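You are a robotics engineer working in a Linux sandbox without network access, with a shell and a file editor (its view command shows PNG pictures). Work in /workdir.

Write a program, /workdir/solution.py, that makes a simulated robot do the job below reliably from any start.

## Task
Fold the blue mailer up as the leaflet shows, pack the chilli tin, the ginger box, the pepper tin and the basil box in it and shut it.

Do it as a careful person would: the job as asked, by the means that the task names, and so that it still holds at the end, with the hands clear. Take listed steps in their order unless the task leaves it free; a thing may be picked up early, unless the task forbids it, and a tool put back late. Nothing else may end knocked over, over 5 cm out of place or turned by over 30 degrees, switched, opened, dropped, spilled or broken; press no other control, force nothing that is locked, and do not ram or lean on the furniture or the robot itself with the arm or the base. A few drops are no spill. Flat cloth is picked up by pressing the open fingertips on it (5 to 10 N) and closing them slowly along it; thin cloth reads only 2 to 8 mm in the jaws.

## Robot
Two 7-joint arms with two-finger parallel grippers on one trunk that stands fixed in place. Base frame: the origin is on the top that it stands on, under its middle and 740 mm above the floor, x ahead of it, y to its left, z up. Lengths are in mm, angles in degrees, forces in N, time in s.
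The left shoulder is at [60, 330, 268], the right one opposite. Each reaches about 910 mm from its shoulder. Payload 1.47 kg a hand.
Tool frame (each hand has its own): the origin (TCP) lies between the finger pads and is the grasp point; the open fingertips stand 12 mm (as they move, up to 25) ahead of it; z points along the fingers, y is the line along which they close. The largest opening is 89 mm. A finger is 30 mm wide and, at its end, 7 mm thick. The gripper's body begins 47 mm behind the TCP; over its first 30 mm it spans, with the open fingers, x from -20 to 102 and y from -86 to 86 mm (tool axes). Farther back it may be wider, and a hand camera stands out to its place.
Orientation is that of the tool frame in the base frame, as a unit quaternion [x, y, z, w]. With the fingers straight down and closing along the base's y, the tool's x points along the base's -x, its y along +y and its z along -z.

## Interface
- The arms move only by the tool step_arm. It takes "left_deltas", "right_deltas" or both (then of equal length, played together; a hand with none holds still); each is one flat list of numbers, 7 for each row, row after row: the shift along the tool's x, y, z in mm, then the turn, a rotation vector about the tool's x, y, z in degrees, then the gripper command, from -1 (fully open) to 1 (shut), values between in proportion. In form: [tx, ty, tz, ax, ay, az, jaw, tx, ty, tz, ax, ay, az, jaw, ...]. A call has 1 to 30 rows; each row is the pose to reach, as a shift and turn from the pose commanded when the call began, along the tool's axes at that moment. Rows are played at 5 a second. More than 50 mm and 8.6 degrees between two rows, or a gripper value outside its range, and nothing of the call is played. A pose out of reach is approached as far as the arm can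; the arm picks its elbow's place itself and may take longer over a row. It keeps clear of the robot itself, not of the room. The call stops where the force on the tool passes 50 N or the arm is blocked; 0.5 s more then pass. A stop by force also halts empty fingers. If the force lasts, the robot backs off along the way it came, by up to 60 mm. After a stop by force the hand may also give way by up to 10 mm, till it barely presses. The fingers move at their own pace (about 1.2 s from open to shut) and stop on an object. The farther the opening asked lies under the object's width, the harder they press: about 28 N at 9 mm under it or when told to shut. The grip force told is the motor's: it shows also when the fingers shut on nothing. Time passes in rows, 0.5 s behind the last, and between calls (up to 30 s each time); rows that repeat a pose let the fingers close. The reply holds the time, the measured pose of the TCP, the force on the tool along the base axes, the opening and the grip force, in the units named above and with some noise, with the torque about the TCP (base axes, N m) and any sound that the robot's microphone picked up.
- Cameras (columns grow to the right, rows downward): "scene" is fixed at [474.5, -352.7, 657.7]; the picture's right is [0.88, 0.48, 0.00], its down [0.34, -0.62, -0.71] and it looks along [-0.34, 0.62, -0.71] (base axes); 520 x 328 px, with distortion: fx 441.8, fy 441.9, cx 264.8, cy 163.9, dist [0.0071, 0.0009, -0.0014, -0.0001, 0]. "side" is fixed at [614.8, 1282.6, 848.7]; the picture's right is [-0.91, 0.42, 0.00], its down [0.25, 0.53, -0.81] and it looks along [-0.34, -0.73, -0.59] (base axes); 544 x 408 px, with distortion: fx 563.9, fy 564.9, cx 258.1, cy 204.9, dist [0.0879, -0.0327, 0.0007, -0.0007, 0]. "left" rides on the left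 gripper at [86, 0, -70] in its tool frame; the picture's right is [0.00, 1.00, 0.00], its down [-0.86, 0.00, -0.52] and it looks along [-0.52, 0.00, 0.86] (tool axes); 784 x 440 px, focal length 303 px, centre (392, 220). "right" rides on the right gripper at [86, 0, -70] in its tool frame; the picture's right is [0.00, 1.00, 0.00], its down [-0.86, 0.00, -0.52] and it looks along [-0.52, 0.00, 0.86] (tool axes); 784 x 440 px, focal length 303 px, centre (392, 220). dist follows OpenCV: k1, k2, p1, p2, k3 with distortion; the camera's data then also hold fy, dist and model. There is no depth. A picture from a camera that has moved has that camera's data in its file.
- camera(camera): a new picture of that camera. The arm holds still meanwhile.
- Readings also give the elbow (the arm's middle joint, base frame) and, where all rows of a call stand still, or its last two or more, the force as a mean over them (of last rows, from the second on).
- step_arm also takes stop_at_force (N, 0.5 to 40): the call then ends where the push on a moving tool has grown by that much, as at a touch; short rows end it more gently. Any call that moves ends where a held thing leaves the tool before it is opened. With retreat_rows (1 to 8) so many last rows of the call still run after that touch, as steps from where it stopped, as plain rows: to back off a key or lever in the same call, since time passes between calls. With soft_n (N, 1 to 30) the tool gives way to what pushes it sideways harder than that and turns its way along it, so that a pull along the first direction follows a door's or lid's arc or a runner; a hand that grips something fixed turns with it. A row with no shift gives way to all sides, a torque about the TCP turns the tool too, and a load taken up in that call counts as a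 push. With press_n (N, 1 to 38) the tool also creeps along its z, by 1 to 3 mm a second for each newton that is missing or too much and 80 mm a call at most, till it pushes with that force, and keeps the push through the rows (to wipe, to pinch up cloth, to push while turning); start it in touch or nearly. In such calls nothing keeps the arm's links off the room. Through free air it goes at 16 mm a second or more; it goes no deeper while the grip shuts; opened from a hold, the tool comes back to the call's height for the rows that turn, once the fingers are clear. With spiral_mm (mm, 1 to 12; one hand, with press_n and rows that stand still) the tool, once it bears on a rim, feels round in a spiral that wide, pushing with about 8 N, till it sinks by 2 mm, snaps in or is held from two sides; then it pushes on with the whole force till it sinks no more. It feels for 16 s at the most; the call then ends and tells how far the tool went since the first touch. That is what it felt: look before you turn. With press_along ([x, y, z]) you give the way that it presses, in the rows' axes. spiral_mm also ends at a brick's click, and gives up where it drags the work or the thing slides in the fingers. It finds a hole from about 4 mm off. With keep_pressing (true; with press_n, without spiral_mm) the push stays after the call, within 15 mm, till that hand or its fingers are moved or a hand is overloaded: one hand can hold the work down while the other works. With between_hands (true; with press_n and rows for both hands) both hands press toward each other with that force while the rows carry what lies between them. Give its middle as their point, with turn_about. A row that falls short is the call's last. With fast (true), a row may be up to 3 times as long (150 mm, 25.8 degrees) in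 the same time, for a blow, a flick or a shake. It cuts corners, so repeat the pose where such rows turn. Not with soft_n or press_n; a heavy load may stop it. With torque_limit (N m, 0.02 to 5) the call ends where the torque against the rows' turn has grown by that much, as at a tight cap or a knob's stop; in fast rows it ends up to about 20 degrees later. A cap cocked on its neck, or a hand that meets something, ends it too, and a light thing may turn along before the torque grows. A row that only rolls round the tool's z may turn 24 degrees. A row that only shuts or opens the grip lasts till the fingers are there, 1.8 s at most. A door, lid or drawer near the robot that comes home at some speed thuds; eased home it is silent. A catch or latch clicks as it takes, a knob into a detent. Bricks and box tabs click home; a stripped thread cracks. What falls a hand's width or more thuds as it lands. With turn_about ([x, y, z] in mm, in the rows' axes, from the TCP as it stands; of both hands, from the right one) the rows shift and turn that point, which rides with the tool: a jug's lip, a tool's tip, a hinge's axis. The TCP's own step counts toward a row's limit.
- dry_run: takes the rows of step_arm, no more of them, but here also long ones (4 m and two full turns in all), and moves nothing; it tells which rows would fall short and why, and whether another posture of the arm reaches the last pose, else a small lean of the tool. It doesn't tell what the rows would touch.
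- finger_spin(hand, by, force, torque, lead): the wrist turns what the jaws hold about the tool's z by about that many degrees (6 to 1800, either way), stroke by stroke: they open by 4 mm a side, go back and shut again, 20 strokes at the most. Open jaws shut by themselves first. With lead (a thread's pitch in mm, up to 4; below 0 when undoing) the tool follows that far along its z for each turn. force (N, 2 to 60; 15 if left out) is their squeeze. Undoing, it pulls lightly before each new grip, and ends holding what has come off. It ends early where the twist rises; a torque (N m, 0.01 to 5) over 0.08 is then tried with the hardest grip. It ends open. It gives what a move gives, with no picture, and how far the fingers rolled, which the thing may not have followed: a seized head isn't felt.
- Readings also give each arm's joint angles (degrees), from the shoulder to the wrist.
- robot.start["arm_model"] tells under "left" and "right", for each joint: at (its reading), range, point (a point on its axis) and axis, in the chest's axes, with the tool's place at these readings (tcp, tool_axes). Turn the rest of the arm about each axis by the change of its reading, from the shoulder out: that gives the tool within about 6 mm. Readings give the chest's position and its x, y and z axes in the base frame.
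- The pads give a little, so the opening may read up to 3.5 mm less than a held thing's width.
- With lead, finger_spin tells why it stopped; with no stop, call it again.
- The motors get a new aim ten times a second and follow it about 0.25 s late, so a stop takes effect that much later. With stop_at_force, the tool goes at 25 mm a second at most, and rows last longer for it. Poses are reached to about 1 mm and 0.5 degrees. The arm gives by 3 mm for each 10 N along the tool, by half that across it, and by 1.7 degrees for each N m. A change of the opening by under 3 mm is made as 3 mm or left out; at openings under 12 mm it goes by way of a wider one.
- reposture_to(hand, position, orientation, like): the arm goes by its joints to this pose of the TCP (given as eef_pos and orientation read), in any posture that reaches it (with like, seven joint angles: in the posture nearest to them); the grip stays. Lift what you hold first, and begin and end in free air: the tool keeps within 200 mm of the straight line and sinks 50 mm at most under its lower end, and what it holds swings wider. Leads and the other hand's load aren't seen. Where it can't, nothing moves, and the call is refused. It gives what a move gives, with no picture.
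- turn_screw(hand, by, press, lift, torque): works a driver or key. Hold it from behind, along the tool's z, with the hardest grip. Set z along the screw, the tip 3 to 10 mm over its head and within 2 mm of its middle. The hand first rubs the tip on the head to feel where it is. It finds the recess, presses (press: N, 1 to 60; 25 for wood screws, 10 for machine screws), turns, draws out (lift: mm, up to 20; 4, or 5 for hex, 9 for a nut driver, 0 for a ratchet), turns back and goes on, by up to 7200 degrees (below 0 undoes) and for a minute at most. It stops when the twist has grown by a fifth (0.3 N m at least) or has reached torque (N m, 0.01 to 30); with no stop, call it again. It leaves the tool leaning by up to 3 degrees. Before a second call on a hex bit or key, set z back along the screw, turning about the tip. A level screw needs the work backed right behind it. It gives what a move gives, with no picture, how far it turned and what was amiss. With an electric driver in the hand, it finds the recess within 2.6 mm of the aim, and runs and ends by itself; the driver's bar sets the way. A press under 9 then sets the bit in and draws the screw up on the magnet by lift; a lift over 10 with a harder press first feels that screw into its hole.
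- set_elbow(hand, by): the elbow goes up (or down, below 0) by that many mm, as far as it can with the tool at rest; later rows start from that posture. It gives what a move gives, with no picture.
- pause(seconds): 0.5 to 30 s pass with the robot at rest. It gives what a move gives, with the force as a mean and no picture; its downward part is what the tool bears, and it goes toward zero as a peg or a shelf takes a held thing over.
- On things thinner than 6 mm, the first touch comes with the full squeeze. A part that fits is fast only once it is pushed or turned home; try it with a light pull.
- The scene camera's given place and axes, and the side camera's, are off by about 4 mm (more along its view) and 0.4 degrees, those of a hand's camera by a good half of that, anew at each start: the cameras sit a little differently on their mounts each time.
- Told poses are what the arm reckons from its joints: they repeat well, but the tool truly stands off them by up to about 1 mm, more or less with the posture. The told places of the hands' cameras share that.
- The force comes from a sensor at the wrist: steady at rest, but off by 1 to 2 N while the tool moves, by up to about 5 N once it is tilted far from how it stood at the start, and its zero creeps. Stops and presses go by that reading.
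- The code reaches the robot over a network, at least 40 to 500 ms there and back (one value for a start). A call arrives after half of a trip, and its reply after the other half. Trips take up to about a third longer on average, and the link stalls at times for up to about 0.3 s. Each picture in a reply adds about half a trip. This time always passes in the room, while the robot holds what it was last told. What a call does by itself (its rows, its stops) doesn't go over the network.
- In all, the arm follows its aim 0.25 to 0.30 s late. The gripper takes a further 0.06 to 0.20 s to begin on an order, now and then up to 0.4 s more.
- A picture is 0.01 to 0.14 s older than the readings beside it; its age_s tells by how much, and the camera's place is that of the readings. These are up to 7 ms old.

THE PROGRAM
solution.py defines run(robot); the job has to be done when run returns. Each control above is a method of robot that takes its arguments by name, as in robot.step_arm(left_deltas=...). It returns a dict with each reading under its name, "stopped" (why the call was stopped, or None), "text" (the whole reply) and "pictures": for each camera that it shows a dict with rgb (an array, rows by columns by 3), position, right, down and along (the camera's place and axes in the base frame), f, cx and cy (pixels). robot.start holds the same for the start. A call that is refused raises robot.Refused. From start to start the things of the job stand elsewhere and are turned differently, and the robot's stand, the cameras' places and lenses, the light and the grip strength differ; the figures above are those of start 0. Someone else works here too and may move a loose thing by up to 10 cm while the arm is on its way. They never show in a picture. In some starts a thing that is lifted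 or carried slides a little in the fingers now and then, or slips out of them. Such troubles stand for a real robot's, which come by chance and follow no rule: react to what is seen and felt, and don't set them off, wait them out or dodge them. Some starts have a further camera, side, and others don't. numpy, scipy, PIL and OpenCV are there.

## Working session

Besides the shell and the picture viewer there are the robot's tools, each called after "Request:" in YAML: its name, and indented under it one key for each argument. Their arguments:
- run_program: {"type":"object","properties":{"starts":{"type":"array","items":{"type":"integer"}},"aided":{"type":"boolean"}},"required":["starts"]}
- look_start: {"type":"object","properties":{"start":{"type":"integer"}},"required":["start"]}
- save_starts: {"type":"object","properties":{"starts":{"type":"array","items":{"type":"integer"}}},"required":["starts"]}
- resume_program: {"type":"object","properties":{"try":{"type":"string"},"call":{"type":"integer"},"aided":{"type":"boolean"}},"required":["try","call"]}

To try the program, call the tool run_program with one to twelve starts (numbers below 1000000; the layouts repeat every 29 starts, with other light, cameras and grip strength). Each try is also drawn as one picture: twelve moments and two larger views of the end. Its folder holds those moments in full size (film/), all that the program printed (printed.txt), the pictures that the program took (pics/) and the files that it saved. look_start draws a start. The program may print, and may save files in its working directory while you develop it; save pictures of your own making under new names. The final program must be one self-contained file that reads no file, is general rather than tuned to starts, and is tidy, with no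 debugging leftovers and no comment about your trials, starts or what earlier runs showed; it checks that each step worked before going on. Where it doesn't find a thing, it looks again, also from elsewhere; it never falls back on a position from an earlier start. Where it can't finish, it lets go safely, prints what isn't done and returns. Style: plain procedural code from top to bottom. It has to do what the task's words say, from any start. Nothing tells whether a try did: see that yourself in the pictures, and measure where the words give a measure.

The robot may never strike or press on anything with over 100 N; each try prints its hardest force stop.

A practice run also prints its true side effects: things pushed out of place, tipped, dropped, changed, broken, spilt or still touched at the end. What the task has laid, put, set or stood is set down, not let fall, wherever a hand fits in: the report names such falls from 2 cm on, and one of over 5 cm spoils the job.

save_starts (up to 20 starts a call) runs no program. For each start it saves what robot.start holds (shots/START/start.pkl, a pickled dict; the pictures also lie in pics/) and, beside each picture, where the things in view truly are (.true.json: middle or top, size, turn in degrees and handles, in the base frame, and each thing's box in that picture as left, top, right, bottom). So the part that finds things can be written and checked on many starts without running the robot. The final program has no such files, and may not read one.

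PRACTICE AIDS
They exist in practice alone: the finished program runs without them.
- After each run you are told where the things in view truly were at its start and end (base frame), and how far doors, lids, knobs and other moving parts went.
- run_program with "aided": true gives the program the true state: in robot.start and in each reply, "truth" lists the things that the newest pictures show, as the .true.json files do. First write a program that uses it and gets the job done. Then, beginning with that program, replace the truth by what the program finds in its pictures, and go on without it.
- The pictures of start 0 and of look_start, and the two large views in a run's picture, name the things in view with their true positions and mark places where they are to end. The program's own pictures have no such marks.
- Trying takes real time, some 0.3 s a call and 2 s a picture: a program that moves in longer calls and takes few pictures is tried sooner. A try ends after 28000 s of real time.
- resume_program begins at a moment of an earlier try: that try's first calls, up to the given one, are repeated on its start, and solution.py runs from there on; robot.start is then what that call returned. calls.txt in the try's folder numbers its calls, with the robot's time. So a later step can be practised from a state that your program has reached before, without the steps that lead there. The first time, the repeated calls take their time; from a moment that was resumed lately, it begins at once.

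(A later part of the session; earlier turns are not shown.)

```bash
cd /workdir && cat dev/strokes.py dev/plan.py
```

```text
# ---------------------------------------------------------------- strokes and holds, in the mailer's frame

def floor_holds(us, vs, cameras=(0, 90, 180, 270)):
    return [fingers([u, v, 3], camera) for u in us for v in vs for camera in cameras]


def front_grips(us=(-72, -40, 40, 72)):
    return [fingers([u, -61.5, 30], camera) for u in us for camera in (0, 180)]


def spread(grip, jaw):
    """A grip on the front wall, opened outward: the inner finger stays near the wall's foot."""
    return shifted(grip, [0, min(0, 8 - jaw / 2), tip_length(jaw) - tip_length(0)], jaw)


def raising(crease, way, length, camera, angles, below=18):
    """Poses in which the fingers' narrow side carries the free edge of a panel round its crease."""
    way, poses = np.array([way[0], way[1], 0.0]), []
    for angle, radius in np.broadcast(angles, length):
        along, out = way * cos(angle) + UP * sin(angle), way * sin(angle) - UP * cos(angle)
        point = np.array([crease[0], crease[1], 1.5]) + 1.5 * out + radius * along - below * (UP if angle < 90 else along)
        poses.append(touching([point[0], point[1], max(point[2], 1)], -way, camera))
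    return poses


def front_lift():
    angles = np.r_[0, steps(18, 112, 6)]
    strokes = [raising((u, -61.5), (0, -1), np.interp(angles, [0, 18, 78], [62.5, 58.5, 62.5]), camera, angles)
               for u in (-25, 25) for camera in (90, 270)]
    return [strokes], floor_holds((-45, 0, 45), (44,)), ['front', 'left front ear', 'right front ear']


def back_crease(grips):
    strokes = [[shifted(grip, [0, 123 * (1 - cos(a)), 123 * sin(a)], 0.0) for a in steps(0, 72, 6)] for grip in grips]
    return [strokes], floor_holds((-80, -40, 0, 40, 80), (103,), (0, 90, 180)), list(PANELS)


def back_fold(last=147):
    strokes = [raising((u, 61.5), (0, 1), 239, camera, steps(22, last, 6), 30) for u in (-50, 0, 50) for camera in (90, 270)]
    return [strokes], floor_holds((214,), (0,), (0,)) + floor_holds((-214,), (0,), (180,)), ['flap', 'left wing', 'right wing']


def ear_strokes(s, end, last=156):
    """end is -1 for the front ear and 1 for the back one, where the hand leans out from under the lid."""
    strokes = []
    for camera in [90 - 90 * s] + ([270 + 45 * s, 270] if end < 0 else []):
        stroke, axes = [], turn(UP, camera)
        for angle in steps(0, last, 8):
            along, out = np.array([s * cos(angle), -end * sin(angle), 0]), np.array([s * sin(angle), end * cos(angle), 0])
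            lean = (s * np.interp(angle, [65, 115], [30, 0]), -np.interp(angle, [20, 90, 146], [0, 10, 18])) if end > 0 else (0, 0)
            corner = axes @ ([15, 12, 0] * np.tanh((4 * out + along * (angle < 20)) @ axes))
            stroke.append(fingers([s * 100, end * 62.5 + 1, 22] + 41 * along + 1.5 * out + corner, camera, 0.0, lean))
        lead = [[s * 35, 32, 0], [0, 25, 0]] if end > 0 else [[0, -14, 0]]
        strokes.append([shifted(stroke[0], by) for by in lead] + stroke)
    return strokes


def strip_strokes(s):
    """The shut fingers raise the side strip and lay its end over."""
    strokes = []
    for camera in (0, 180):
        stroke = []
        for angle in np.r_[0, steps(6, 96, 5)]:
            stroke += raising((s * 103.2, -10), (s, 0), np.interp(angle, [0, 6, 30, 70], [130.8, 127, 120, 122]), camera, [angle],
                              np.interp(angle, [25, 70], [11, 22]))
        strokes.append(stroke + [fingers([s * (115 - 44 * sin(a)), -10, 70 + 38 * cos(a)], camera) for a in steps(24, 84, 12)])
    return strokes


def roll_strokes(s):
    """The inner finger rolls the raised strip in over the ears, the outer one keeps the outer wall upright."""
    tips = [(u, u + 54, z) for u, z in ((188, 84), (150, 88), (110, 94), (90, 92), (76, 85), (69, 74), (67, 61), (60, 55),
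                                        (52, 52), (52, 47))] + [(60, 106, 42), (66, 106, 37), (71, 106, 33), (76, 106, 30)]
    return [[fingers([s * (inner + outer) / 2, -14, z], 270, outer - inner) for inner, outer, z in tips]]


def brace_strokes(s):
    """The rear fingertip draws a back ear down, and so the back wall up, till the front fingertip is on the front ear."""
    points = [[s * 102, 45 + radius * cos(angle + 40), 0.9 + radius * sin(angle + 40)]
              for angle, radius in ((70, 80), (70, 71), (70, 68), (71, 66.5), (75, 66.5), (80, 66.5), (85, 66.5), (88, 66.5))]
    return [[fingers(point, camera, 20, (0, -2)) for point in points] for camera in (0, 180)]


def flap_grips(us=(-64, 64)):
    return [fingers([u, 64, 193], camera) for u in us for camera in (0, 180)]


def wing_strokes(s, last=146):
    strokes = []
    for camera in (270 + 40 * s, 270 + 85 * s):
        stroke, axes = [], turn(UP, camera)
        for angle in steps(0, last, 8):
            along, out = np.array([s * cos(angle), -sin(angle), 0]), np.array([s * sin(angle), cos(angle), 0])
            lean = s * np.interp(angle, [60, 120], [16, 4]), -np.interp(angle, [20, 90, 140], [0, 10, 18])
            corner = axes @ ([15, 10, 0] * np.tanh((4 * out + along * (angle < 20)) @ axes))
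            stroke.append(fingers([s * 92, 63, 132] + 41 * along + 1.5 * out + corner, camera, 0.0, lean))
        strokes.append([shifted(stroke[0], by) for by in ([s * 20, 25, 0], [0, 18, 0])] + stroke)
    return strokes


def tipped(grip, angle):
    """A grip on the upright flap, tipped forward about its crease."""
    fold, crease = turn([1, 0, 0], angle), np.array([0, 64, 184.5])
    return crease + fold @ (grip[0] - crease), fold @ grip[1], grip[2]


def flap_strokes(angles, last=126):
    """The ends of the shut fingers lead the flap's edge down round its crease."""
    points = [on_panel(dict(angles, flap=angle), 'flap', 0, 300.5 - 15 * (angle > 90), 0) - [0, 15 * (angle > 90), 0]
              for angle in steps(angles['flap'], last, 6)]
    return [[fingers(point + [u, 0, 0], camera) for point in points] for u in (-15, 15) for camera in (90, 270)]


def rim_holds():
    """Shut fingertips on top of a side wall, clear of the lid."""
    return [fingers([s * 113, -22, 62], 90 - 90 * s, 0.0, (s * 14, 0)) for s in SIDES]


def astride(u, camera, lid, flap, lean=0, slack=0):
    """Open fingers astride the flap's crease: the front fingertip on the flap, the rear one on the lid."""
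    angles, across = dict(back=89, lid=lid, flap=flap), np.array([0, cos(lean), sin(lean)])
    front, normal = on_panel(angles, 'flap', u, 286, 0), panel_frames(angles)['lid'][0][:, 2]
    jaw = (on_panel(angles, 'lid', u, 200, 0) - front) @ normal / (across @ normal) + slack
    return fingers(front + across * jaw / 2, camera, jaw, (0, -lean))


def shut_strokes(angles, flap=107):
    """Astride the crease, the fingers fold the flap under and lead it in behind the front wall."""
    first = angles['back'] + angles['lid'] - 89
    states = [(first, angle, 0, 14) for angle in steps(angles['flap'] - 10, flap, 8)]
    states += [(lid, flap, max(0, lid - 46), np.interp(lid, [first, 10], [14, 0])) for lid in steps(first, 67, 4)]
    strokes = []
    for camera in (0, 180):
        stroke = [astride(0, camera, *state) for state in states]
        strokes.append(stroke + [fingers([0, -62 + stroke[-1][2] / 2, 70], camera, stroke[-1][2])])
    return strokes


SLOTS = {'chilli tin': (25, 31, 0), 'ginger box': (-36.5, 31, 5), 'pepper tin': (25, -25, 0), 'basil box': (-36.5, -25, 5)}


def spice_grip(length):
    """The grip across a spice's length, in a frame under its middle; the hand leans away from the lid."""
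    return fingers([0, -6, 11], 270, length, (0, -9))


def slot(u, v, tilt, length):
    """That grip at a place on the mailer's floor, tilted about the spice's right end to clear the left wall."""
    tcp, axes, jaw = spice_grip(length)
    tip, end = turn([0, 1, 0], tilt), np.array([length / 2, 0, 0])
    return tip @ (tcp - end) + end + [u, v, 3], tip @ axes, jaw


def nudge(v, us=(-30, -20, -12, -4, 4, 10, 13, 13, 4)):
    """The shut fingers push a tin along to the right wall."""
    return [fingers([u, v, 18], 270, 0.0, (0, -9)) for u in us]


def ear_fold(s):
    return [ear_strokes(s, 1), ear_strokes(s, -1)], front_grips((-72 * s, -40 * s)), []


def strip_lift(s):
    return [strip_strokes(s)], front_grips((-72 * s, -40 * s)), [SIDES[s] + ' inner']


def first_wall(s):
    return [[[grip] for grip in front_grips((72 * s, 40 * s))], roll_strokes(s)], [stroke[-1] for stroke in brace_strokes(-s)], []


def second_wall(s):
    return [roll_strokes(s)], front_grips((-72 * s, -40 * s)), []


def packing():
    return [[[slot(*SLOTS[name], SPICES[name][0]) for name in SPICES]]], [], []


def wing_fold(s):
    return [wing_strokes(s)], flap_grips((-64 * s,)), []


def closing():
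    return [[[tipped(grip, angle) for angle in steps(0, 50, 6)] for grip in flap_grips((-64, 0, 64))],
            flap_strokes(dict(back=89, flap=24)), shut_strokes(dict(back=89, lid=0, flap=69))], rim_holds(), []


# ---------------------------------------------------------------- where to work
# A task is (jobs, holds, rising): each job is a list of strokes that would do it, holds are the poses in which the other hand
# could hold the mailer meanwhile, and rising names the panels that need free air over them.

SPACING = np.array([20.0, 20.0, 10.0])
AMPLE, REGRIP = 12, 14
BLANK_MIDDLE = np.array([0.0, 72.0, 0.0])
FLOOR_CORNERS = np.array([[u, v, 0.0] for u in (-100, 100) for v in (-60, 60)])


def poses_at(places, poses):
    tcp, axes, jaw = stacked(poses)
    return points_at(places, tcp), Rotation.from_rotvec(np.radians(places[:, 2:]) * UP).as_matrix()[:, None] @ axes, jaw


def from_feet(points):
    """How far points lie from the stand's pole and the arms' bases. Flat card slides under these."""
    return np.min([np.hypot(points[..., 0] - foot[0], points[..., 1] - foot[1]) for foot in (POLE_BALLS[0], *S['shoulder'].values())], 0) - 70


def task_ways(places, task, worker):
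    """For each place: the room that the best way of doing a task leaves, and the numbers of its hold and its strokes."""
    (jobs, holds, rising), count = task, len(places)
    samples = [stroke[k] for job in jobs for stroke in job for k in np.linspace(0, len(stroke) - 1, 6).round().astype(int)]
    balls, room, roll = arm_room(worker, *poses_at(places, samples))
    room = room.reshape(count, -1, 6).min(2) - 200 * (abs(np.diff(roll.reshape(count, -1, 6))).max(2) > 180)
    panels = points_at(places, mailer_points(S['angles'], ['floor'] + rising))
    rooms = [room[:, :, None], mapped('table', points_at(places, FLOOR_CORNERS)).min(1)[:, None, None] + 12,
             np.minimum(from_feet(panels), mapped('clear', panels)).min(1)[:, None, None] + 12]
    if holds:
        held, held_room, _ = arm_room(OTHER[worker], *poses_at(places, holds))
        apart, hopeful = np.zeros(room.shape + (len(holds),)), np.minimum(room.max(1), held_room.max(1)) > -20
        apart[hopeful] = gap(balls[hopeful, :, None], held[hopeful, None]).reshape(-1, room.shape[1], 6, len(holds)).min(2)
        rooms += [apart, held_room[:, None]]
    cost = sum(np.exp(-np.clip(part, -300, 300) / 8) for part in rooms)
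    costs = np.split(cost, np.cumsum([len(job) for job in jobs])[:-1], 1)
    change = [0.2 * (distance(aimed(OTHER[worker]), pose) > 16) for pose in holds] or 0
    hold = (np.mean([part.min(1) for part in costs], 0) + change).argmin(1)
    costs = [part[np.arange(count), :, hold] for part in costs]
    return -8 * np.log(np.max([part.min(1) for part in costs], 0)), hold, np.array([part.argmin(1) for part in costs]).T


def best_way(place, task, workers):
    """The best way of doing a task at a place: its room, its worker, its hold and the numbers of its strokes."""
    ways = {worker: [part[0] for part in task_ways(place[None], task, worker)] for worker in workers}
    worker = max(workers, key=lambda hand: ways[hand][0] + 30 * bool(S['hold'][OTHER[hand]] and ways[hand][0] > AMPLE))
    return ways[worker][0], worker, task[1][ways[worker][1]] if task[1] else None, ways[worker][2]


def shortfall(places, task, workers):
    """For each place, what the lack of room for a task counts, in steps of the mailer's way."""
    room = np.max([task_ways(places, task, worker)[0] for worker in workers], 0)
    return np.interp(room, [-300, -12, 0, AMPLE, AMPLE + 10], [3000, 500, 150, 12, 0])


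def crowding(places):
    """For each place: what the mailer's nearness to other things counts, and how many of its points meet one or tip it off the table."""
    frames = world_frames((0, 0, 0), S['angles'])
    outline = carried(frames, EDGE_PANEL, EDGE_POINT)[EDGE_CUT][::4]
    points = points_at(places, outline)
    feet = from_feet(points)
    clear = np.minimum(mapped('clear', points), np.where(outline[:, 2] > 8, feet, 999))
    depth = mapped('table', points_at(places, np.array([outline.mean(0), [0, 0, 0]]))).min(1)
    toll = np.maximum(25 - clear.min(1), 0) / 10 + np.maximum(-feet.min(1), 0) / 100
    return toll, np.sum(clear < 0, 1) + np.maximum(35 - depth, 0)


def carries():
    """The grips on the front wall and, for each turn of the mailer, its steps: their cells, their cost and the grips that can do them."""
    moves = [(step, np.linalg.norm(np.multiply(step, [1, 1, 1.2])), -1) for step in np.argwhere(np.ones((3, 3, 3))) - 1 if step.any()]
    return front_grips(), [moves] * 36, None


def pushes():
    """Like carries, for a finger on the flat blank's edge; with the places, in the mailer's frame, that each grip pushes it through."""
    contacts = [((u, -124), 90) for u in (-130, -80, -40, 40, 80, 130)] + [((u, 300.5), 270) for u in (-50, 0, 50)]
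    for s in SIDES:
        contacts += [((s * u, v), 90 + 90 * s) for u, v in ((156.5, -88), (234, -35), (234, 35), (156.5, 84), (145.5, 197), (87, 266))]
        contacts += [((s * 212, end * 56.6), 180 + 90 * end) for end in SIDES]
    grips, paths, moves = [], [], [[] for _ in range(36)]
    for k, ((u, v), way) in enumerate(contacts):
        inward = turn(UP, way)[:, 0]
        rate = np.cross([u, v, 0] - BLANK_MIDDLE, inward)[2] / 145
        path, spot = [], BLANK_MIDDLE
        for yaw in np.degrees(5 * rate / 145 / np.hypot(1, rate)) * np.arange(23):
            path.append(spot - turn(UP, yaw) @ BLANK_MIDDLE + yaw * UP)
            spot = spot + turn(UP, yaw) @ inward * 5 / np.hypot(1, rate)
        grips += [touching([u, v, 1], inward, camera) for camera in (0, 90, 180, 270)]
        paths += [np.array(path)] * 4
        ends = [round(yaw / abs(path[1][2])) for yaw in (10, 20, 30) if yaw <= abs(path[-1][2])] or [8, 20]
        for n, end in np.ndindex(36, len(ends)):
            step = np.round(turn(UP, S['place'][2] + n * SPACING[2]) @ path[ends[end]] / SPACING).astype(int)
            moves[n].append((step, 12 + ends[end] / 5, 15 << 4 * k | 15 << 4 * (k + len(contacts))))
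    return grips, moves, paths


def cheapest_ways(cells, tolls, able, moves, held):
    """For each cell that can be reached from (0, 0, 0), cheapest first: the cost, the cell before it and the grips (bits) for the last leg."""
    number = {cell: k for k, cell in enumerate(map(tuple, cells.tolist()))}
    cells, moves = list(number), [[(*step.tolist(), cost, grips) for step, cost, grips in row] for row in moves]
    heap, found = [(0, number[0, 0, 0], None, held)], {}
    while heap:
        cost, k, before, grips = heapq.heappop(heap)
        if k not in found:
            found[k], (x, y, yaw) = (cost, before, grips), cells[k]
            for dx, dy, dyaw, length, fitting in moves[yaw]:
                n = number.get((x + dx, y + dy, (yaw + dyaw) % 36))
                usable = n is not None and n not in found and fitting & able[k] & able[n]
                if usable:
                    heapq.heappush(heap, (cost + length * (1 + tolls[n]) + REGRIP * (not usable & grips), n, k, usable & grips or usable))
    return found


def first_leg(tasks, workers, grips, moves, paths):
    """The hand, the grip and the places of the first leg of the mailer's way to a better place for some tasks; None if there is none."""
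    cells = np.argwhere(np.ones((61, 91, 36))) - [30, 45, 0]
    places = S['place'] + cells * SPACING
    cells = cells[(abs(places[:, 0] - 380) < 320) & (abs(places[:, 1]) < 520) & (mapped('table', places * [1, 1, 0]) > 10) | ~cells.any(1)]
    tolls, clashes = np.hstack([crowding(S['place'] + part * SPACING) for part in np.array_split(cells, 40)])
    free = clashes <= clashes[~cells.any(1)]
    cells, tolls = cells[free], (tolls + 3 * clashes)[free]
    places, holders = S['place'] + cells * SPACING, [(hand, grip) for hand in HANDS for grip in grips]
    rooms = np.vstack([np.hstack([arm_room(hand, *poses_at(places[k:k + 64], grips))[1] for hand in HANDS]) for k in range(0, len(places), 64)])
    held = sum(1 << k for k, (hand, grip) in enumerate(holders) if holding(hand, 'front', grip))
    able = [sum(1 << int(k) for k in np.flatnonzero(row > 10 * cell.any())) for row, cell in zip(rooms, cells)]
    found = cheapest_ways(cells, tolls, able, moves, held)
    order, best = list(found), (np.inf, None)
    for first in range(0, len(order), 16):
        ks = np.array(order[first:first + 16])
        totals = [found[k][0] + 3 * (k != order[0]) for k in ks] + 4 * tolls[ks]
        for n, task in enumerate(tasks):
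            ks, totals = ks[totals < best[0]], totals[totals < best[0]]
            if len(ks):
                totals += np.minimum(shortfall(places[ks], task, HANDS if n else workers), 2 * REGRIP if n else np.inf)
        best = min([best, *zip(totals, ks)])
    way = [best[1]]
    while way[0] != order[0]:
        way.insert(0, found[way[0]][1])
    print('   way', len(cells), len(order), round(best[0]), round(found[best[1]][0]), len(way), places[way[-1]], round(time.process_time()))  # DEV
    if len(way) == 1:
        return None
    end = 1
    while not paths and end + 1 < len(way) and found[way[end]][2] & found[way[end + 1]][2]:
        end += 1
    _, worker, hold, choice = best_way(places[way[-1]], tasks[0], workers)
    next_grips = {worker: tasks[0][0][0][choice[0]][0], OTHER[worker]: hold or grips[0]}
    k = max((k for k in range(len(holders)) if found[way[end]][2] >> k & 1),
            key=lambda k: min(rooms[way[:end + 1], k].min(), 60) + 60 * (distance(holders[k][1], next_grips[holders[k][0]]) < 1))
    if not paths:
        return *holders[k], places[way[:end + 1]]
    path = to_world(S['place'], paths[k % len(grips)]) + S['place'][2] * UP
    miss = np.linalg.norm(path[:, :2] - places[way[1], :2], axis=1) + 5 * abs(wrap(path[:, 2] - places[way[1], 2]))
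    return *holders[k], path[:max(miss.argmin(), 3) + 1]
```

```bash
cd /workdir && cat dev/ops.py
```

```text
# ---------------------------------------------------------------- travelling

def mailer_balls(places=None):
    points = points_at(S['place'][None] if places is None else places, mailer_points(S['angles'])).reshape(-1, 3)
    return np.float32(np.c_[points, np.full(len(points), 8.0)])


def arm_balls(hand, poses):
    return arm_room(hand, *stacked(poses))[0].reshape(-1, 4)


def path_rooms(hand, poses):
    """For each of some poses, the room that a hand's arm has: in itself, beside the other arm, beside the mailer and over it."""
    balls, room, _ = arm_room(hand, *stacked(poses))
    if S['hold'][hand] == 'spice':
        balls[:, :2, 3] += 15
        room = np.minimum(room, np.maximum(mapped('table', balls[:, 0]) / 4 - 10, -10))
    other, mailer = arm_balls(OTHER[hand], [S['aim'][OTHER[hand]]]), mailer_balls()
    return np.stack([room + 20, gap(balls, other), gap(balls[:, 2:-4], mailer) + 10, gap(balls[:, :2], mailer) + 8], 1)


def route(hand, start, end):
    """The lowest way round the shoulder from over one pose to over another: its spare room and its stops."""
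    tight, best = path_rooms(hand, [start, end]) + [-3, -3, -3, 99], None
    for _, height, aside, out in sorted((height + 4 * abs(aside) + abs(out) + 100 * bool(aside or out), height, aside, out)
                                        for height in (80, 125, 170, 230, 295, 345) for aside in (0, 20, -20, 45, -45)
                                        for out in (0, 90, -90, -250)):
        above, over = (at_height(pose, max(height, pose[0][2])) for pose in (start, end))
        away = [np.maximum(polar(hand, pose) + [out, aside, 0, 0, 0, 0], [235] + [-999] * 5) for pose in (above, over) if out or aside]
        stops = [above] + [from_polar(hand, q, end[2]) for q in away] + [over]
        poses = [shifted(p, 0, max(start[2], end[2])) for first, last in zip(stops, stops[1:]) for p in arc(hand, first, last, 30)]
        apart = np.array([[distance(at_height(pose, 0), at_height(other, 0)) for other in (start, end)] for pose in poses])
        room = (path_rooms(hand, poses) - np.minimum((tight + apart[..., None] / 8).min(1), 20)).min()
        if best is None or room > best[0] + 3:
            best = room, stops
        if best[0] >= -3:
            break
    return best


def swing(hand, pose):
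    """Go to a raised pose by the joints, which brings the elbow straight up again. Tells whether it went."""
    try:
        S['reply'] = S['robot'].reposture_to(hand=hand, position=pose[0].tolist(), like=posture(hand, *pose[:2])[2].tolist(),
                                             orientation=Rotation.from_matrix(pose[1]).as_quat().tolist())
    except S['robot'].Refused as refusal:
        print('   refused', hand, refusal, polar(hand, pose), S['reply'][hand + '_joint angles'])  # DEV
        return False
    S['aim'][hand] = (measured(hand) if S['reply']['stopped'] else pose)[:2] + S['aim'][hand][2:]
    require(not (S['reply']['stopped'] and S['hold'][hand]), S['reply']['stopped'])
    return not S['reply']['stopped']


def hurry(hand, poses):
    stopped = move(hand, poses) if S['hold'][hand] else move(hand, poses, 140, 25, fast=True)
    require(not stopped, stopped)


def go(hand, pose):
    """Take a hand over everything to a pose of the base frame."""
    resync(hand)
    start = S['aim'][hand]
    if distance(start, pose) < 22:
        hurry(hand, [pose])
        return
    room, stops = route(hand, start, pose)
    if room < -3 or len(stops) > 2: print('   route', hand, round(room), *[p[0] for p in stops])  # DEV
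    require(room > -40, 'the %s arm has no clear way' % hand)
    up = between(start, stops[0], 90, 8) + stops[:1] if stops[0][0][2] > start[0][2] + 1 else []
    change = abs(polar(hand, pose) - polar(hand, start))
    if abs(S['reply'][hand + '_joint angles'][2]) + change[1] / 2 + change[5] / 4 > 30:
        hurry(hand, up[:-1])
        up = []
        while len(stops) > 1 and swing(hand, stops[1]):
            stops = stops[1:]
    across = [p for first, last in zip(stops, stops[1:]) for p in arc(hand, first, last, 80)]
    hurry(hand, up + across + across[-1:] + between(stops[-1], pose, 60, 8))
    require(distance(measured(hand), pose) < 12, 'the %s arm fell short' % hand)


def watch(hand, avoid):
    """Take a free hand to a spot nearby that is clear of some balls and from which its camera sees the mailer."""
    middle, start, shoulder = to_world(S['place'], [0, 30, 0]), S['aim'][hand], S['shoulder'][hand]
    poses = [from_polar(hand, [radius, bearing, z - shoulder[2], 0, 0,
                               np.clip(wrap(heading(shoulder + turn(UP, bearing) @ [radius, 0, 0] - middle) - bearing), -150, 150)], start[2])
             for radius in (230, 300, 380, 470) for bearing in range(-84, 85, 12) for z in (220, 345)]
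    balls, room, roll = arm_room(hand, *stacked(poses))
    things = np.vstack([avoid, mailer_balls(), arm_balls(OTHER[hand], [S['aim'][OTHER[hand]]])])
    room, spots = np.minimum(room + 30, [gap(arm, things) for arm in balls]), stacked(poses)[0]
    cost = (20 * np.maximum(55 - room, 0) + 0.6 * np.linalg.norm(spots - start[0], axis=1)
            + np.maximum(np.linalg.norm(spots - middle, axis=1), 330) + 0.5 * abs(roll - S['reply'][hand + '_joint angles'][6]))
    nearest = [poses[k] for k in np.argsort(cost)[:10]]
    go(hand, next((pose for pose in nearest if route(hand, start, pose)[0] >= -3), nearest[0]))


def make_way(hand, avoid):
    if not S['hold'][hand] and gap(arm_balls(hand, [S['aim'][hand]]), avoid) < 30:
        watch(hand, avoid)


def travel(hand, pose):
    """Go to a pose of the base frame; the other hand makes way unless it holds something."""
    start = S['aim'][hand]
    room, stops = route(hand, start, pose)
    if room < -3 or len(stops) > 2 or path_rooms(hand, [pose])[0, 1] < 15:
        height = max(170, start[0][2], pose[0][2])
        make_way(OTHER[hand], arm_balls(hand, arc(hand, at_height(start, height), at_height(pose, height), 60) + [pose]))
    go(hand, pose)


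def rise(hand, height):
    resync(hand)
    if S['aim'][hand][0][2] < height - 1:
        hurry(hand, between(S['aim'][hand], at_height(S['aim'][hand], height), 90, 8))


def set_jaw(hand, jaw):
    """Open or shut empty fingers and wait for them."""
    for _ in range(3):
        if abs(measured(hand)[2] - jaw) > 3:
            move(hand, [shifted(S['aim'][hand], 0, jaw)])
    S['aim'][hand] = shifted(S['aim'][hand], 0, jaw)


def dwell(seconds):
    """Let a crease set."""
    S['reply'] = S['robot'].pause(seconds=seconds)


# ---------------------------------------------------------------- looking at the mailer

def support(views, place, angles, panels):
    shown, matched = agreement(views, place, angles, panels)
    return max(matched - 2.3 * (shown - matched), 0)


def measure(views, place, expected):
    """Fit the mailer near a place. The panels in expected are tried at other angles too. Returns place, angles and whether they are sure."""
    angles = dict(S['angles'], **expected)
    slack = {name: 12 if name in expected else 3 for name in PANELS if name in expected or abs(angles[name]) > 5 or name in ('lid', 'flap')}
    place, angles, spread = fit(views, place, angles, slack)
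    for name in expected:
        family = [other for other in PANELS if name in (other, PANELS[other][0], PANELS.get(PANELS[other][0], [None])[0])]
        trials = [angles] + [dict(angles, **{name: angle}) for angle in range(0, 120, 4)]
        best = max(trials, key=lambda trial: support(views, place, trial, family) + 10 * (trial is angles))
        if best is not angles:
            place, angles, spread = fit(views, place, best, slack)
    shown, matched = agreement(views, place, angles)
    sure = spread < 2 and matched > max(60, 0.55 * shown)
    DBG['q'] = ['s%.1f %d/%d' % (spread, matched, shown)] + ['%d/%d' % agreement(views, place, angles, [name])[::-1] for name in expected if len(expected) < 5]  # DEV
    return place, angles, sure


def see(expected={}):
    """Measure the mailer's place and folds, from other viewpoints too if need be. expected holds the angles that have just changed."""
    for attempt in range(4):
        views = pictures(S['mounts'])
        place, angles, sure = measure(views, S['place'], expected)
        place, angles, sure = audit(views, expected, place, angles, sure)  # DEV
        if not sure:
            place, angles, sure = measure(views, search(views, S['place'], (130, 130, 45)), expected)
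        if sure:
            S['place'], S['angles'] = place, angles
            return views
        free = [hand for hand in HANDS if not S['hold'][hand]]
        for hand in free[attempt % 2:][:1] or free:
            watch(hand, np.r_[S['aim'][hand][0], 20][None])
    raise Failed('the mailer cannot be made out')


# ---------------------------------------------------------------- hands at the mailer

def aimed(hand):
    """The commanded pose of a hand in the mailer's frame."""
    tcp, axes, jaw = S['aim'][hand]
    return to_mailer(S['place'], tcp), turn(UP, -S['place'][2]) @ axes, jaw


def reach(hand, pose):
    """Bring a hand down to a pose of the mailer's frame; if the mailer lies loose, make sure that it is still there."""
    target = placed(S['place'], pose)
    travel(hand, target)
    if not S['hold'][OTHER[hand]]:
        see()
        require(distance(placed(S['place'], pose), target) < 20, 'the mailer has moved')
        travel(hand, placed(S['place'], pose))
    if not S['hold'][hand]:
        set_jaw(hand, pose[2])
    resync(hand)


def follow(hand, poses, mm=8, degrees=4, **options):
    """Move through poses of the mailer's frame. Only a touch that was asked for may stop that."""
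    stopped = move(hand, [placed(S['place'], pose) for pose in poses], mm, degrees, **options)
    require(not stopped or 'as was asked' in stopped, stopped)
    return stopped


def let_go(*hands):
    for hand in hands:
        hold, S['hold'][hand], grip = S['hold'][hand], None, aimed(hand)
        if hold == 'press':
            follow(hand, [shifted(grip, 22 * UP)], 12)
        elif hold == 'front':
            follow(hand, [spread(grip, jaw) for jaw in (16, 30, 45, 60, 72, 72)], 15)
            set_jaw(hand, 72)
            rise(hand, 125)
            S['angles']['front'] = S['front at rest']
            if not S['hold'][OTHER[hand]]:
                S['place'] = S['place'] + turn(UP, S['place'][2])[:, 1] * (89 - S['front at rest']) / 3
        elif hold == 'flap':
            set_jaw(hand, 42)
            follow(hand, [shifted(grip, -65 * grip[1][:, 2], 42)], 45)


def press_down(hand, pose, newtons, **options):
    """Pin the card to the table with the fingertips."""
    reach(hand, shifted(pose, 25 * UP))
    follow(hand, [shifted(pose, 3 * UP)])
    follow(hand, [aimed(hand)] * 5, press_n=newtons, press_along=(-pose[1][2]).tolist(), **options)
    S['hold'][hand] = 'press'
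    require(force(hand)[2] > newtons / 2 and distance(measured(hand), placed(S['place'], pose)) < 12, 'the card is not pinned down')


def holding(hand, hold, grip):
    return S['hold'][hand] == hold and distance(aimed(hand), grip) < 16


def squeeze(hand, hold):
    """Wait till the fingers have shut on a wall."""
    for _ in range(4):
        opening = measured(hand)[2]
        move(hand, [S['aim'][hand]] * 2)
        if measured(hand)[2] > opening - 1:
            break
    S['hold'][hand] = hold
    require(1.2 < measured(hand)[2] < 12, 'the fingers have no hold on the ' + hold)


def pinch_front(hand, grip):
    """Take the front wall, unless the hand has it there already; the outer finger sets it upright."""
    if not holding(hand, 'front', grip):
        let_go(*HANDS)
        wide = 28 + 62.5 * cos(S['angles']['front'] - 6)
        reach(hand, shifted(spread(grip, wide), 50 * UP))
        S['front at rest'] = S['angles']['front']
        require(not follow(hand, [spread(grip, wide)], 15, stop_at_force=8), 'the fingers met the top of the front wall')
        follow(hand, [spread(grip, jaw) for jaw in steps(wide, 0, 14)], 15)
        squeeze(hand, 'front')
        follow(hand, [shifted(grip, -1.5 * UP)])
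        S['angles']['front'] = 88
        see()


def pinch_flap(hand, grip):
    """Take the upright flap where it stands, unless the hand has it there already."""
    if not holding(hand, 'flap', grip):
        let_go(hand)
        over = shifted(grip, [0, on_panel(S['angles'], 'flap', 0, 280)[1] - grip[0][1], 0], 50)
        reach(hand, shifted(over, 62 * UP))
        require(not follow(hand, [over], 20, stop_at_force=6), 'the fingers met the top of the flap')
        follow(hand, [grip] * 3)
        squeeze(hand, 'flap')
        see()


def touch_table(hand, pose):
    """Set the shut fingertips lightly on the table."""
    reach(hand, shifted(pose, 20 * UP))
    follow(hand, [shifted(pose, z * UP) for z in np.r_[14, 8, 4, steps(2, -7, 1.5)]], stop_at_force=3)


def lift_edge(hand, edge, way, newtons, last):
    """Get a flat panel off the table: push on its cut edge, carry it up by friction and let the crease set a little."""
    touch_table(hand, shifted(edge, 6 * way))
    start = shifted(aimed(hand), -3 * way)
    follow(hand, [start] * 6 + [shifted(start, 62.5 * (way * (cos(a) - 1) + UP * sin(a))) for a in steps(0, last, last / 18)],
           press_n=newtons, press_along=(-edge[1].T @ way).tolist())
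    dwell(1.5)
    follow(hand, [shifted(aimed(hand), (62.5 * (1 - cos(last)) + 0.7 * newtons + 8) * way)], 12)
    resync(hand)
    follow(hand, [at_height(shifted(edge, 8 * way), aimed(hand)[0][2]), shifted(edge, 8 * way)], 12)


def fold_over(hand, stroke, seconds):
    """Lead a panel round its crease, let that set and go back the same way."""
    reach(hand, stroke[0])
    follow(hand, stroke, 12, 8)
    dwell(seconds)
    follow(hand, stroke[:0:-2] + stroke[:1], 30, 8)


# ---------------------------------------------------------------- moving the mailer

def push(hand, grip, places):
    """Slide the flat blank through some places by a finger at its edge."""
    out = unit(BLANK_MIDDLE - to_mailer(places[0], to_world(places[1], BLANK_MIDDLE)))
    make_way(OTHER[hand], arm_balls(hand, [placed(place, grip) for place in places]))
    touch_table(hand, shifted(grip, 6 * out))
    grip = at_height(grip, measured(hand)[0][2] + 0.2)
    stopped = move(hand, [placed(place, grip) for place in places], 8, 4)
    S['place'] = places[-1]
    follow(hand, [shifted(aimed(hand), 6 * out), shifted(aimed(hand), 6 * out + 20 * UP)])
    rise(hand, 170)
    require(not stopped, stopped)
    see()


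def carry(hand, grip, places):
    """Slide the mailer through some places by its front wall."""
    pinch_front(hand, grip)
    grip = at_height(aimed(hand), grip[0][2])
    poses = [placed(place, grip) for place in places[1:]]
    make_way(OTHER[hand], np.vstack([arm_balls(hand, poses), mailer_balls(places)[::5]]))
    stopped = move(hand, poses + [poses[-1], shifted(poses[-1], -1.5 * UP)], 25, 6)
    S['place'] = places[-1]
    require(not stopped, stopped)
    see()


def prepare(*tasks, workers=HANDS):
    """Bring the mailer to where the first task, and if possible the others, can be done. Returns its worker, hold and strokes' numbers."""
    flat = S['angles']['front'] < 30
    for _ in range(14):
        room, worker, hold, choice = best_way(S['place'], tasks[0], workers)
        leg = room < AMPLE and first_leg(tasks, workers, *(pushes() if flat else carries()))
        if not leg:
            break
        (push if flat else carry)(*leg)
    print('   plan', round(room), worker, hold and (hold[0], round(heading(hold[1][:, 0]))), choice)  # DEV
    require(room > -12 and not leg, 'the arms have no room at the mailer')
    return worker, hold, choice
```

```bash
cd /workdir && cat dev/steps.py
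```

```text
# ---------------------------------------------------------------- the steps of the job
# Each takes the number of its attempt, and raises Failed unless it has seen or felt that it worked.

def lookouts(hand, attempt):
    """Poses high over the table from which a hand's camera looks all round, the nearest first."""
    way, bearing = np.sign(polar(hand, S['aim'][hand])[5] + 0.01), (30 - 25 * (attempt % 2)) * (-1 if hand == 'left' else 1)
    return [from_polar(hand, [270, bearing, 335 - S['shoulder'][hand][2], 0, 0, way * roll], 0.0) for roll in (135, 45, -45, -135)]


def look_round(attempt):
    """Pictures all round from both hands, and from the fixed cameras."""
    views = []
    for hand in HANDS:
        set_jaw(hand, 0.0)
        rise(hand, 335)
    for hand in sorted(HANDS, key=lambda hand: -gap(arm_balls(hand, arc(hand, S['aim'][hand], lookouts(hand, attempt)[0], 60)),
                                                    arm_balls(OTHER[hand], [S['aim'][OTHER[hand]]]))):
        if not swing(hand, lookouts(hand, attempt)[0]):
            hurry(hand, arc(hand, S['aim'][hand], lookouts(hand, attempt)[0], 60))
    for hand in HANDS:
        for k, pose in enumerate(lookouts(hand, attempt)):
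            if k and not swing(hand, pose):
                hurry(hand, arc(hand, S['aim'][hand], pose, 60))
            dwell(0.5)
            views += pictures([hand])
    return views + pictures(['scene', 'side'])


def survey(attempt):
    """Find the blank, the table and the spices, and how the cameras sit on their mounts."""
    views = pictures(S['mounts']) + look_round(attempt)
    S['place'] = fit(views, search(views, (300, 0, 0), (400, 600, 180)), S['angles'], {})[0]
    shown, matched = agreement(views, S['place'], S['angles'])
    require(matched > max(200, shown / 3), 'the blank is not in sight')
    set_casts(views)
    S['place'] = fit(views, S['place'], S['angles'], {}, (8, 6, 4, 3, 3), list(S['mounts']))[0]
    map_room([view for view in views if view['name'] in HANDS])
    spots = table_spots(np.zeros(3), 1000)
    for name in SPICES:
        place, clarity = find_spice(views, name, spots[mapped('clear', spots) < 5, :2], 26)
        if clarity > CLEARLY:
            S['spices'][name] = place
    keep_survey(views)  # DEV


def raise_front(attempt):
    task = front_lift()
    hand, hold, (k,) = prepare(task)
    stroke = task[0][0][k]
    let_go(*HANDS)
    press_down(OTHER[hand], hold, 28, keep_pressing=True)
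    if S['angles']['front'] < 12:
        lift_edge(hand, stroke[0], np.array([0, -1, 0]), (16, 14, 18)[attempt % 3], 38)
        see({'front': 16})
        require(S['angles']['front'] > 7, 'the front wall has stayed flat')
    reach(hand, shifted(stroke[0], [0, -8, 0]))
    follow(hand, stroke[1:], 12, 8)
    dwell(2)
    follow(hand, [shifted(stroke[8], [0, -10, 30])], 25)
    let_go(*HANDS)
    see({'front': 61})
    require(S['angles']['front'] > 45, 'the front wall has not stayed up')


def crease_back(attempt):
    """Break in the back wall's crease by tilting the floor up against it."""
    hand, hold, (k,) = prepare(back_crease(front_grips()), back_fold())
    pinch_front(hand, front_grips()[k])
    stroke = back_crease([aimed(hand)])[0][0][0]
    press_down(OTHER[hand], hold, 20)
    follow(hand, stroke, 15)
    dwell(2)
    follow(hand, stroke[:-7:-1], 20)
    let_go(OTHER[hand])
    S['angles']['back'] = 31
    watch(OTHER[hand], arm_balls(hand, [placed(S['place'], pose) for pose in stroke]))
    follow(hand, stroke[-7::-1], 20)
    S['front at rest'] -= 10
    see({'back': 31})
    require(S['angles']['back'] > 20, 'the back wall has stayed flat')


def raise_back(attempt):
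    hand, hold, (k,) = prepare(back_fold())
    stroke = back_fold(147 + 3 * min(attempt, 2))[0][0][k]
    let_go(*HANDS)
    press_down(OTHER[hand], hold, 22)
    reach(hand, shifted(stroke[0], [0, 25, 0]))
    follow(hand, stroke, 25)
    dwell(4)
    follow(hand, stroke[::-2][:8], 49)
    see({'back': 76})
    let_go(*HANDS)
    require(S['angles']['back'] > 65, 'the back wall has not stayed up')


def fold_ears(attempt, s, next_task):
    hand, hold, choice = prepare(ear_fold(s), next_task)
    pinch_front(OTHER[hand], hold)
    for k, end, name in zip(choice, (1, -1), (SIDES[s] + ' back ear', SIDES[s] + ' front ear')):
        if S['angles'][name] < 72:
            fold_over(hand, ear_strokes(s, end, 156 + 3 * min(attempt, 2))[k], 3)
            rise(hand, 125)
            see({name: 84})
            require(S['angles'][name] >= 72, 'the %s has not stayed in' % name)


def raise_strip(attempt, s, next_task):
    """Break in the three creases of a side wall."""
    hand, hold, (k,) = prepare(strip_lift(s), next_task)
    pinch_front(OTHER[hand], hold)
    stroke = strip_strokes(s)[k]
    outer, top, inner = (SIDES[s] + part for part in (' outer', ' top', ' inner'))
    if on_panel(S['angles'], inner, s * 234, 0)[2] < 14:
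        lift_edge(hand, stroke[0], np.array([s, 0, 0]), (10, 12, 9)[attempt % 3], 46)
    reach(hand, shifted(stroke[0], [s * 8, 0, 0]))
    follow(hand, stroke[1:], 15, 8)
    dwell(2)
    follow(hand, [shifted(stroke[-4], 25 * UP), shifted(stroke[-8], [s * 25, 0, 10])], 35)
    rise(hand, 170)
    see({outer: 42, top: 30, inner: 11})
    require(on_panel(S['angles'], inner, s * 234, 0)[2] > 92, 'the %s wall has not stayed up' % SIDES[s])


def roll_in(hand, s):
    """Roll a side wall in over the ears, squeeze it flat, stroke its tabs into their slots and press them home."""
    (stroke,) = roll_strokes(s)
    reach(hand, stroke[0])
    follow(hand, stroke[:4], 20)
    follow(hand, stroke[4:], 6)
    for u, jaw in ((94.5, 21), (98, 12), (100, 0)):
        follow(hand, [fingers([s * u, -14, 30], 270, jaw)] * 3, 3)
    thickness = measured(hand)[2]
    follow(hand, [shifted(aimed(hand), -26 * UP)], 2.5, stop_at_force=38)
    follow(hand, [at_height(aimed(hand), measured(hand)[0][2])])
    peek('slid', [hand])  # DEV
    follow(hand, [shifted(aimed(hand), 0, jaw) for jaw in (14, 14, 44, 44)])
    follow(hand, [fingers([s * 100, -14, 82], 270, 44)], 25)
    require(7 < thickness < 12.5, 'the %s wall has not rolled in' % SIDES[s])
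    set_jaw(hand, 0.0)
    follow(hand, [fingers([s * 100, -10, z], 270) for z in (74, 56)], 3, stop_at_force=22)
    height = measured(hand)[0][2] - tip_length(0)
    print('   rim', thickness, height)  # DEV
    set_jaw(hand, 30.0)
    rise(hand, 170)
    S['angles'].update({SIDES[s] + part: 90 for part in (' outer', ' top', ' inner', ' back ear', ' front ear')}, front=89, back=89)
    S['front at rest'] = 89
    require(62 < height < 69, 'the %s wall is not home' % SIDES[s])


def roll_first_wall(attempt, s):
    """While the other hand keeps the front and back walls upright by their far ears, roll one side wall in."""
    task = first_wall(s)
    hand, hold, (k, _) = prepare(task)
    pinch_front(hand, task[0][0][k][0])
    stroke = min(brace_strokes(-s), key=lambda stroke: distance(stroke[-1], hold))
    reach(OTHER[hand], stroke[0])
    see()
    follow(OTHER[hand], stroke, 3, 3)
    for newtons in (10, 22):
        follow(OTHER[hand], [aimed(OTHER[hand])] * 6, press_n=newtons, press_along=(-hold[1][2]).tolist())
    S['hold'][OTHER[hand]] = 'press'
    see({'back': 90})
    require(S['angles']['back'] > 84, 'the back wall has not come upright')
    let_go(hand)
    see({'front': 88})
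    require(S['angles']['front'] > 80, 'the front wall has not stayed upright')
    roll_in(hand, s)
    let_go(*HANDS)
    see({'front': 89, 'back': 89})
    require(min(S['angles']['front'], S['angles']['back']) > 81, 'the %s wall does not hold' % SIDES[s])


def roll_second_wall(attempt, s):
    hand, hold, _ = prepare(second_wall(s))
    pinch_front(OTHER[hand], hold)
    roll_in(hand, s)
    see({SIDES[s] + ' outer': 90})
    require(S['angles'][SIDES[s] + ' outer'] > 82, 'the %s wall does not hold' % SIDES[s])


def table_spots(middle, radius):
    spots = middle * [1, 1, 0] + np.mgrid[-radius:radius:7, -radius:radius:7, 0:1].reshape(3, -1).T
    return spots[mapped('table', spots) > -10]


def spice_grips(name):
    """The two ways of gripping a spice where it was last seen."""
    place = S['spices'][name]
    bottom = 4 * (mapped('clear', place[:3] * [1, 1, 0]) < 0)
    return [shifted(placed(place[:3] + half * UP, spice_grip(SPICES[name][0])), bottom * UP) for half in (0, 180)]


def pick_room(hand, grip):
    return min(arm_room(hand, *shifted(grip, 60 * UP, OPEN))[1], 20)


def pick(hand, name, roll):
    """Take a spice, by the grip that needs the least turn of the wrist to come to a given roll."""
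    length = SPICES[name][0]
    for _ in range(3):
        grip = max(spice_grips(name), key=lambda grip: pick_room(hand, grip) - abs(polar(hand, grip)[5] - roll) / 20)
        if distance(S['aim'][hand], shifted(grip, 45 * UP)) < 15:
            break
        travel(hand, shifted(grip, 45 * UP, OPEN))
        set_jaw(hand, OPEN)
        place, clarity = find_spice(pictures([hand]), name, table_spots(grip[0], 130)[:, :2], S['spices'].pop(name)[3])
        audit_spice(name, place, clarity)  # DEV
        require(clarity > CLEARLY, 'the %s is not where it was' % name)
        S['spices'][name] = place
    resync(hand)
    move(hand, [shifted(grip, 22 * UP, OPEN)] * 2)
    require(not move(hand, [shifted(grip, 0, OPEN)], 6, stop_at_force=6), 'the fingers met the ' + name)
    move(hand, [shifted(grip, 0, length - 14)] * 3)
    S['hold'][hand] = 'spice'
    del S['spices'][name]
    hurry(hand, between(S['aim'][hand], shifted(grip, 30 * UP, length - 14), 10, 8))
    require(abs(measured(hand)[2] - length) < 5, 'the %s is not in the fingers' % name)


def pack(attempt, name):
    length = SPICES[name][0]
    if name not in S['spices']:
        place, clarity = find_spice(look_round(attempt), name, table_spots(np.zeros(3), 1000)[:, :2], 24)
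        require(clarity > CLEARLY, 'the %s is not in sight' % name)
        S['spices'][name] = place
    rooms = {hand: max(pick_room(hand, grip) for grip in spice_grips(name)) for hand in HANDS}
    print('   pick rooms', rooms)  # DEV
    hand = prepare(packing(), wing_fold(1), wing_fold(-1), closing(), workers=[hand for hand in HANDS if rooms[hand] > max(rooms.values()) - 5])[0]
    let_go(*HANDS)
    grip = shifted(slot(*SLOTS[name], length), 0, length - 14)
    pick(hand, name, polar(hand, placed(S['place'], grip))[5])
    reach(hand, shifted(grip, [0, -20 - grip[0][1], 75]))
    require(abs(measured(hand)[2] - length) < 5, 'the %s has left the fingers' % name)
    follow(hand, [shifted(grip, 75 * UP), shifted(grip, 30 * UP)], 20)
    follow(hand, [shifted(grip, -UP)], 5, stop_at_force=5)
    require(aimed(hand)[0][2] < grip[0][2] + 10, 'the %s does not go down to the floor' % name)
    S['hold'][hand] = None
    follow(hand, [shifted(aimed(hand), 0, length + 4)] * 2)
    follow(hand, [shifted(aimed(hand), 16 * UP)])
    S['packed'].append(name)
    if SLOTS[name][0] > 0:
        stroke = nudge(SLOTS[name][1])
        follow(hand, [shifted(stroke[-1], 16 * UP)])
        set_jaw(hand, 0.0)
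        follow(hand, [shifted(stroke[0], 16 * UP)] * 2 + stroke, 25)
    rise(hand, 150)
    place, clarity = find_spice(pictures([hand]), name, table_spots(to_world(S['place'], np.zeros(3)), 100)[:, :2], 25)
    audit_spice(name, place, clarity)  # DEV


def fold_wing(attempt, s):
    name = SIDES[s] + ' wing'
    hand, hold, (k,) = prepare(wing_fold(s), *[wing_fold(-s)] * int(S['angles'][SIDES[-s] + ' wing'] < 45), closing())
    let_go(hand)
    pinch_flap(OTHER[hand], hold)
    fold_over(hand, wing_strokes(s, 152 + 3 * min(attempt, 2))[k], 3)
    see({name: 81})
    require(S['angles'][name] > 72, 'the %s has not stayed in' % name)


def hold_rim():
    """Pin the mailer down by a side wall for the work on its lid. Returns the other hand and the numbers of its strokes."""
    if 'press' not in S['hold'].values():
        hand, hold, choice = prepare(closing())
        let_go(*HANDS)
        press_down(OTHER[hand], hold, 20)
        for _ in range(2):
            move(OTHER[hand], [shifted(S['aim'][OTHER[hand]], force(OTHER[hand]) * [0.45, 0.45, 0])] * 2)
        see()
        S['closing'] = hand, choice
    return S['closing']


def tip_flap(attempt):
    hand, (k, _, _) = hold_rim()
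    pinch_flap(hand, closing()[0][0][k][0])
    grip = aimed(hand)
    follow(hand, [tipped(grip, angle) for angle in steps(0, 50, 6)], 20, 6.5)
    dwell(1.5)
    follow(hand, [tipped(grip, angle) for angle in steps(50, 26, 7)], 20, 8)
    let_go(hand)
    see({'flap': 24})
    require(S['angles']['flap'] > 14, 'the flap has stayed straight')


def fold_flap(attempt):
    hand, (_, k, _) = hold_rim()
    stroke = flap_strokes(S['angles'], 126 + 4 * min(attempt, 2))[k]
    reach(hand, shifted(stroke[0], 20 * UP))
    follow(hand, stroke)
    dwell(1.5)
    follow(hand, stroke[:4:-1] + [shifted(stroke[4], 30 * UP)], 12)
    see({'lid': 0, 'flap': 69})
    require(S['angles']['flap'] > 55, 'the flap has not stayed down')


def shut_lid(attempt):
    hand, (_, _, k) = hold_rim()
    stroke = shut_strokes(S['angles'])[k]
    camera = heading(stroke[0][1][:, 0])
    if S['angles']['lid'] < 72:
        reach(hand, shifted(stroke[0], 20 * UP))
        follow(hand, stroke)
        rise(hand, 150)
        S['angles'].update({'flap': 95, 'left wing': 89, 'right wing': 89})
        see({'lid': 84})
        require(S['angles']['lid'] >= 72, 'the flap has not gone in')
    reach(hand, fingers([0, -42, 110], camera))
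    follow(hand, [fingers([0, -42, 58], camera)], 5, stop_at_force=9)
    dwell(3)
    rise(hand, 150)
    let_go(*HANDS)
    for hand in HANDS:
        watch(hand, mailer_balls())
    S['angles']['flap'] = 90
    see({'lid': 90})
    require(S['angles']['back'] + S['angles']['lid'] > 176, 'the lid has not stayed shut')


def recover():
    """After a mishap: let go, lift the hands clear and see how the mailer stands."""
    for hand in HANDS:
        if S['hold'][hand] == 'spice':
            S['hold'][hand] = None
        if 'place' in S:
            let_go(hand)
        if 1.2 < measured(hand)[2] < 14:
            set_jaw(hand, 40.0)
        rise(hand, 170)


def do(step, *details):
    """Do a step, in a few attempts if need be."""
    for attempt in range(3):
        try:
            note(step.__name__, attempt, details)  # DEV
            if attempt and step is not survey:
                see({name: angle for name, angle in S['angles'].items() if name != 'floor'})
            return step(attempt, *details)
        except (Failed, S['robot'].Refused) as trouble:
            print('%s: %s' % (step.__name__.replace('_', ' '), trouble))
            recover()
    raise Failed(step.__name__.replace('_', ' '))


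def main():
    do(survey)
    do(raise_front)
    do(crease_back)
    do(raise_back)
    s = S.setdefault('first side', max(SIDES, key=lambda s: best_way(S['place'], ear_fold(s), HANDS)[0]))
    do(fold_ears, s, strip_lift(s))
    do(raise_strip, s, ear_fold(-s))
    do(fold_ears, -s, first_wall(s))
    do(roll_first_wall, s)
    do(raise_strip, -s, second_wall(-s))
    do(roll_second_wall, -s)
    for name in SPICES:
        do(pack, name)
    for s in SIDES:
        do(fold_wing, s)
    do(tip_flap)
    do(fold_flap)
    do(shut_lid)
```

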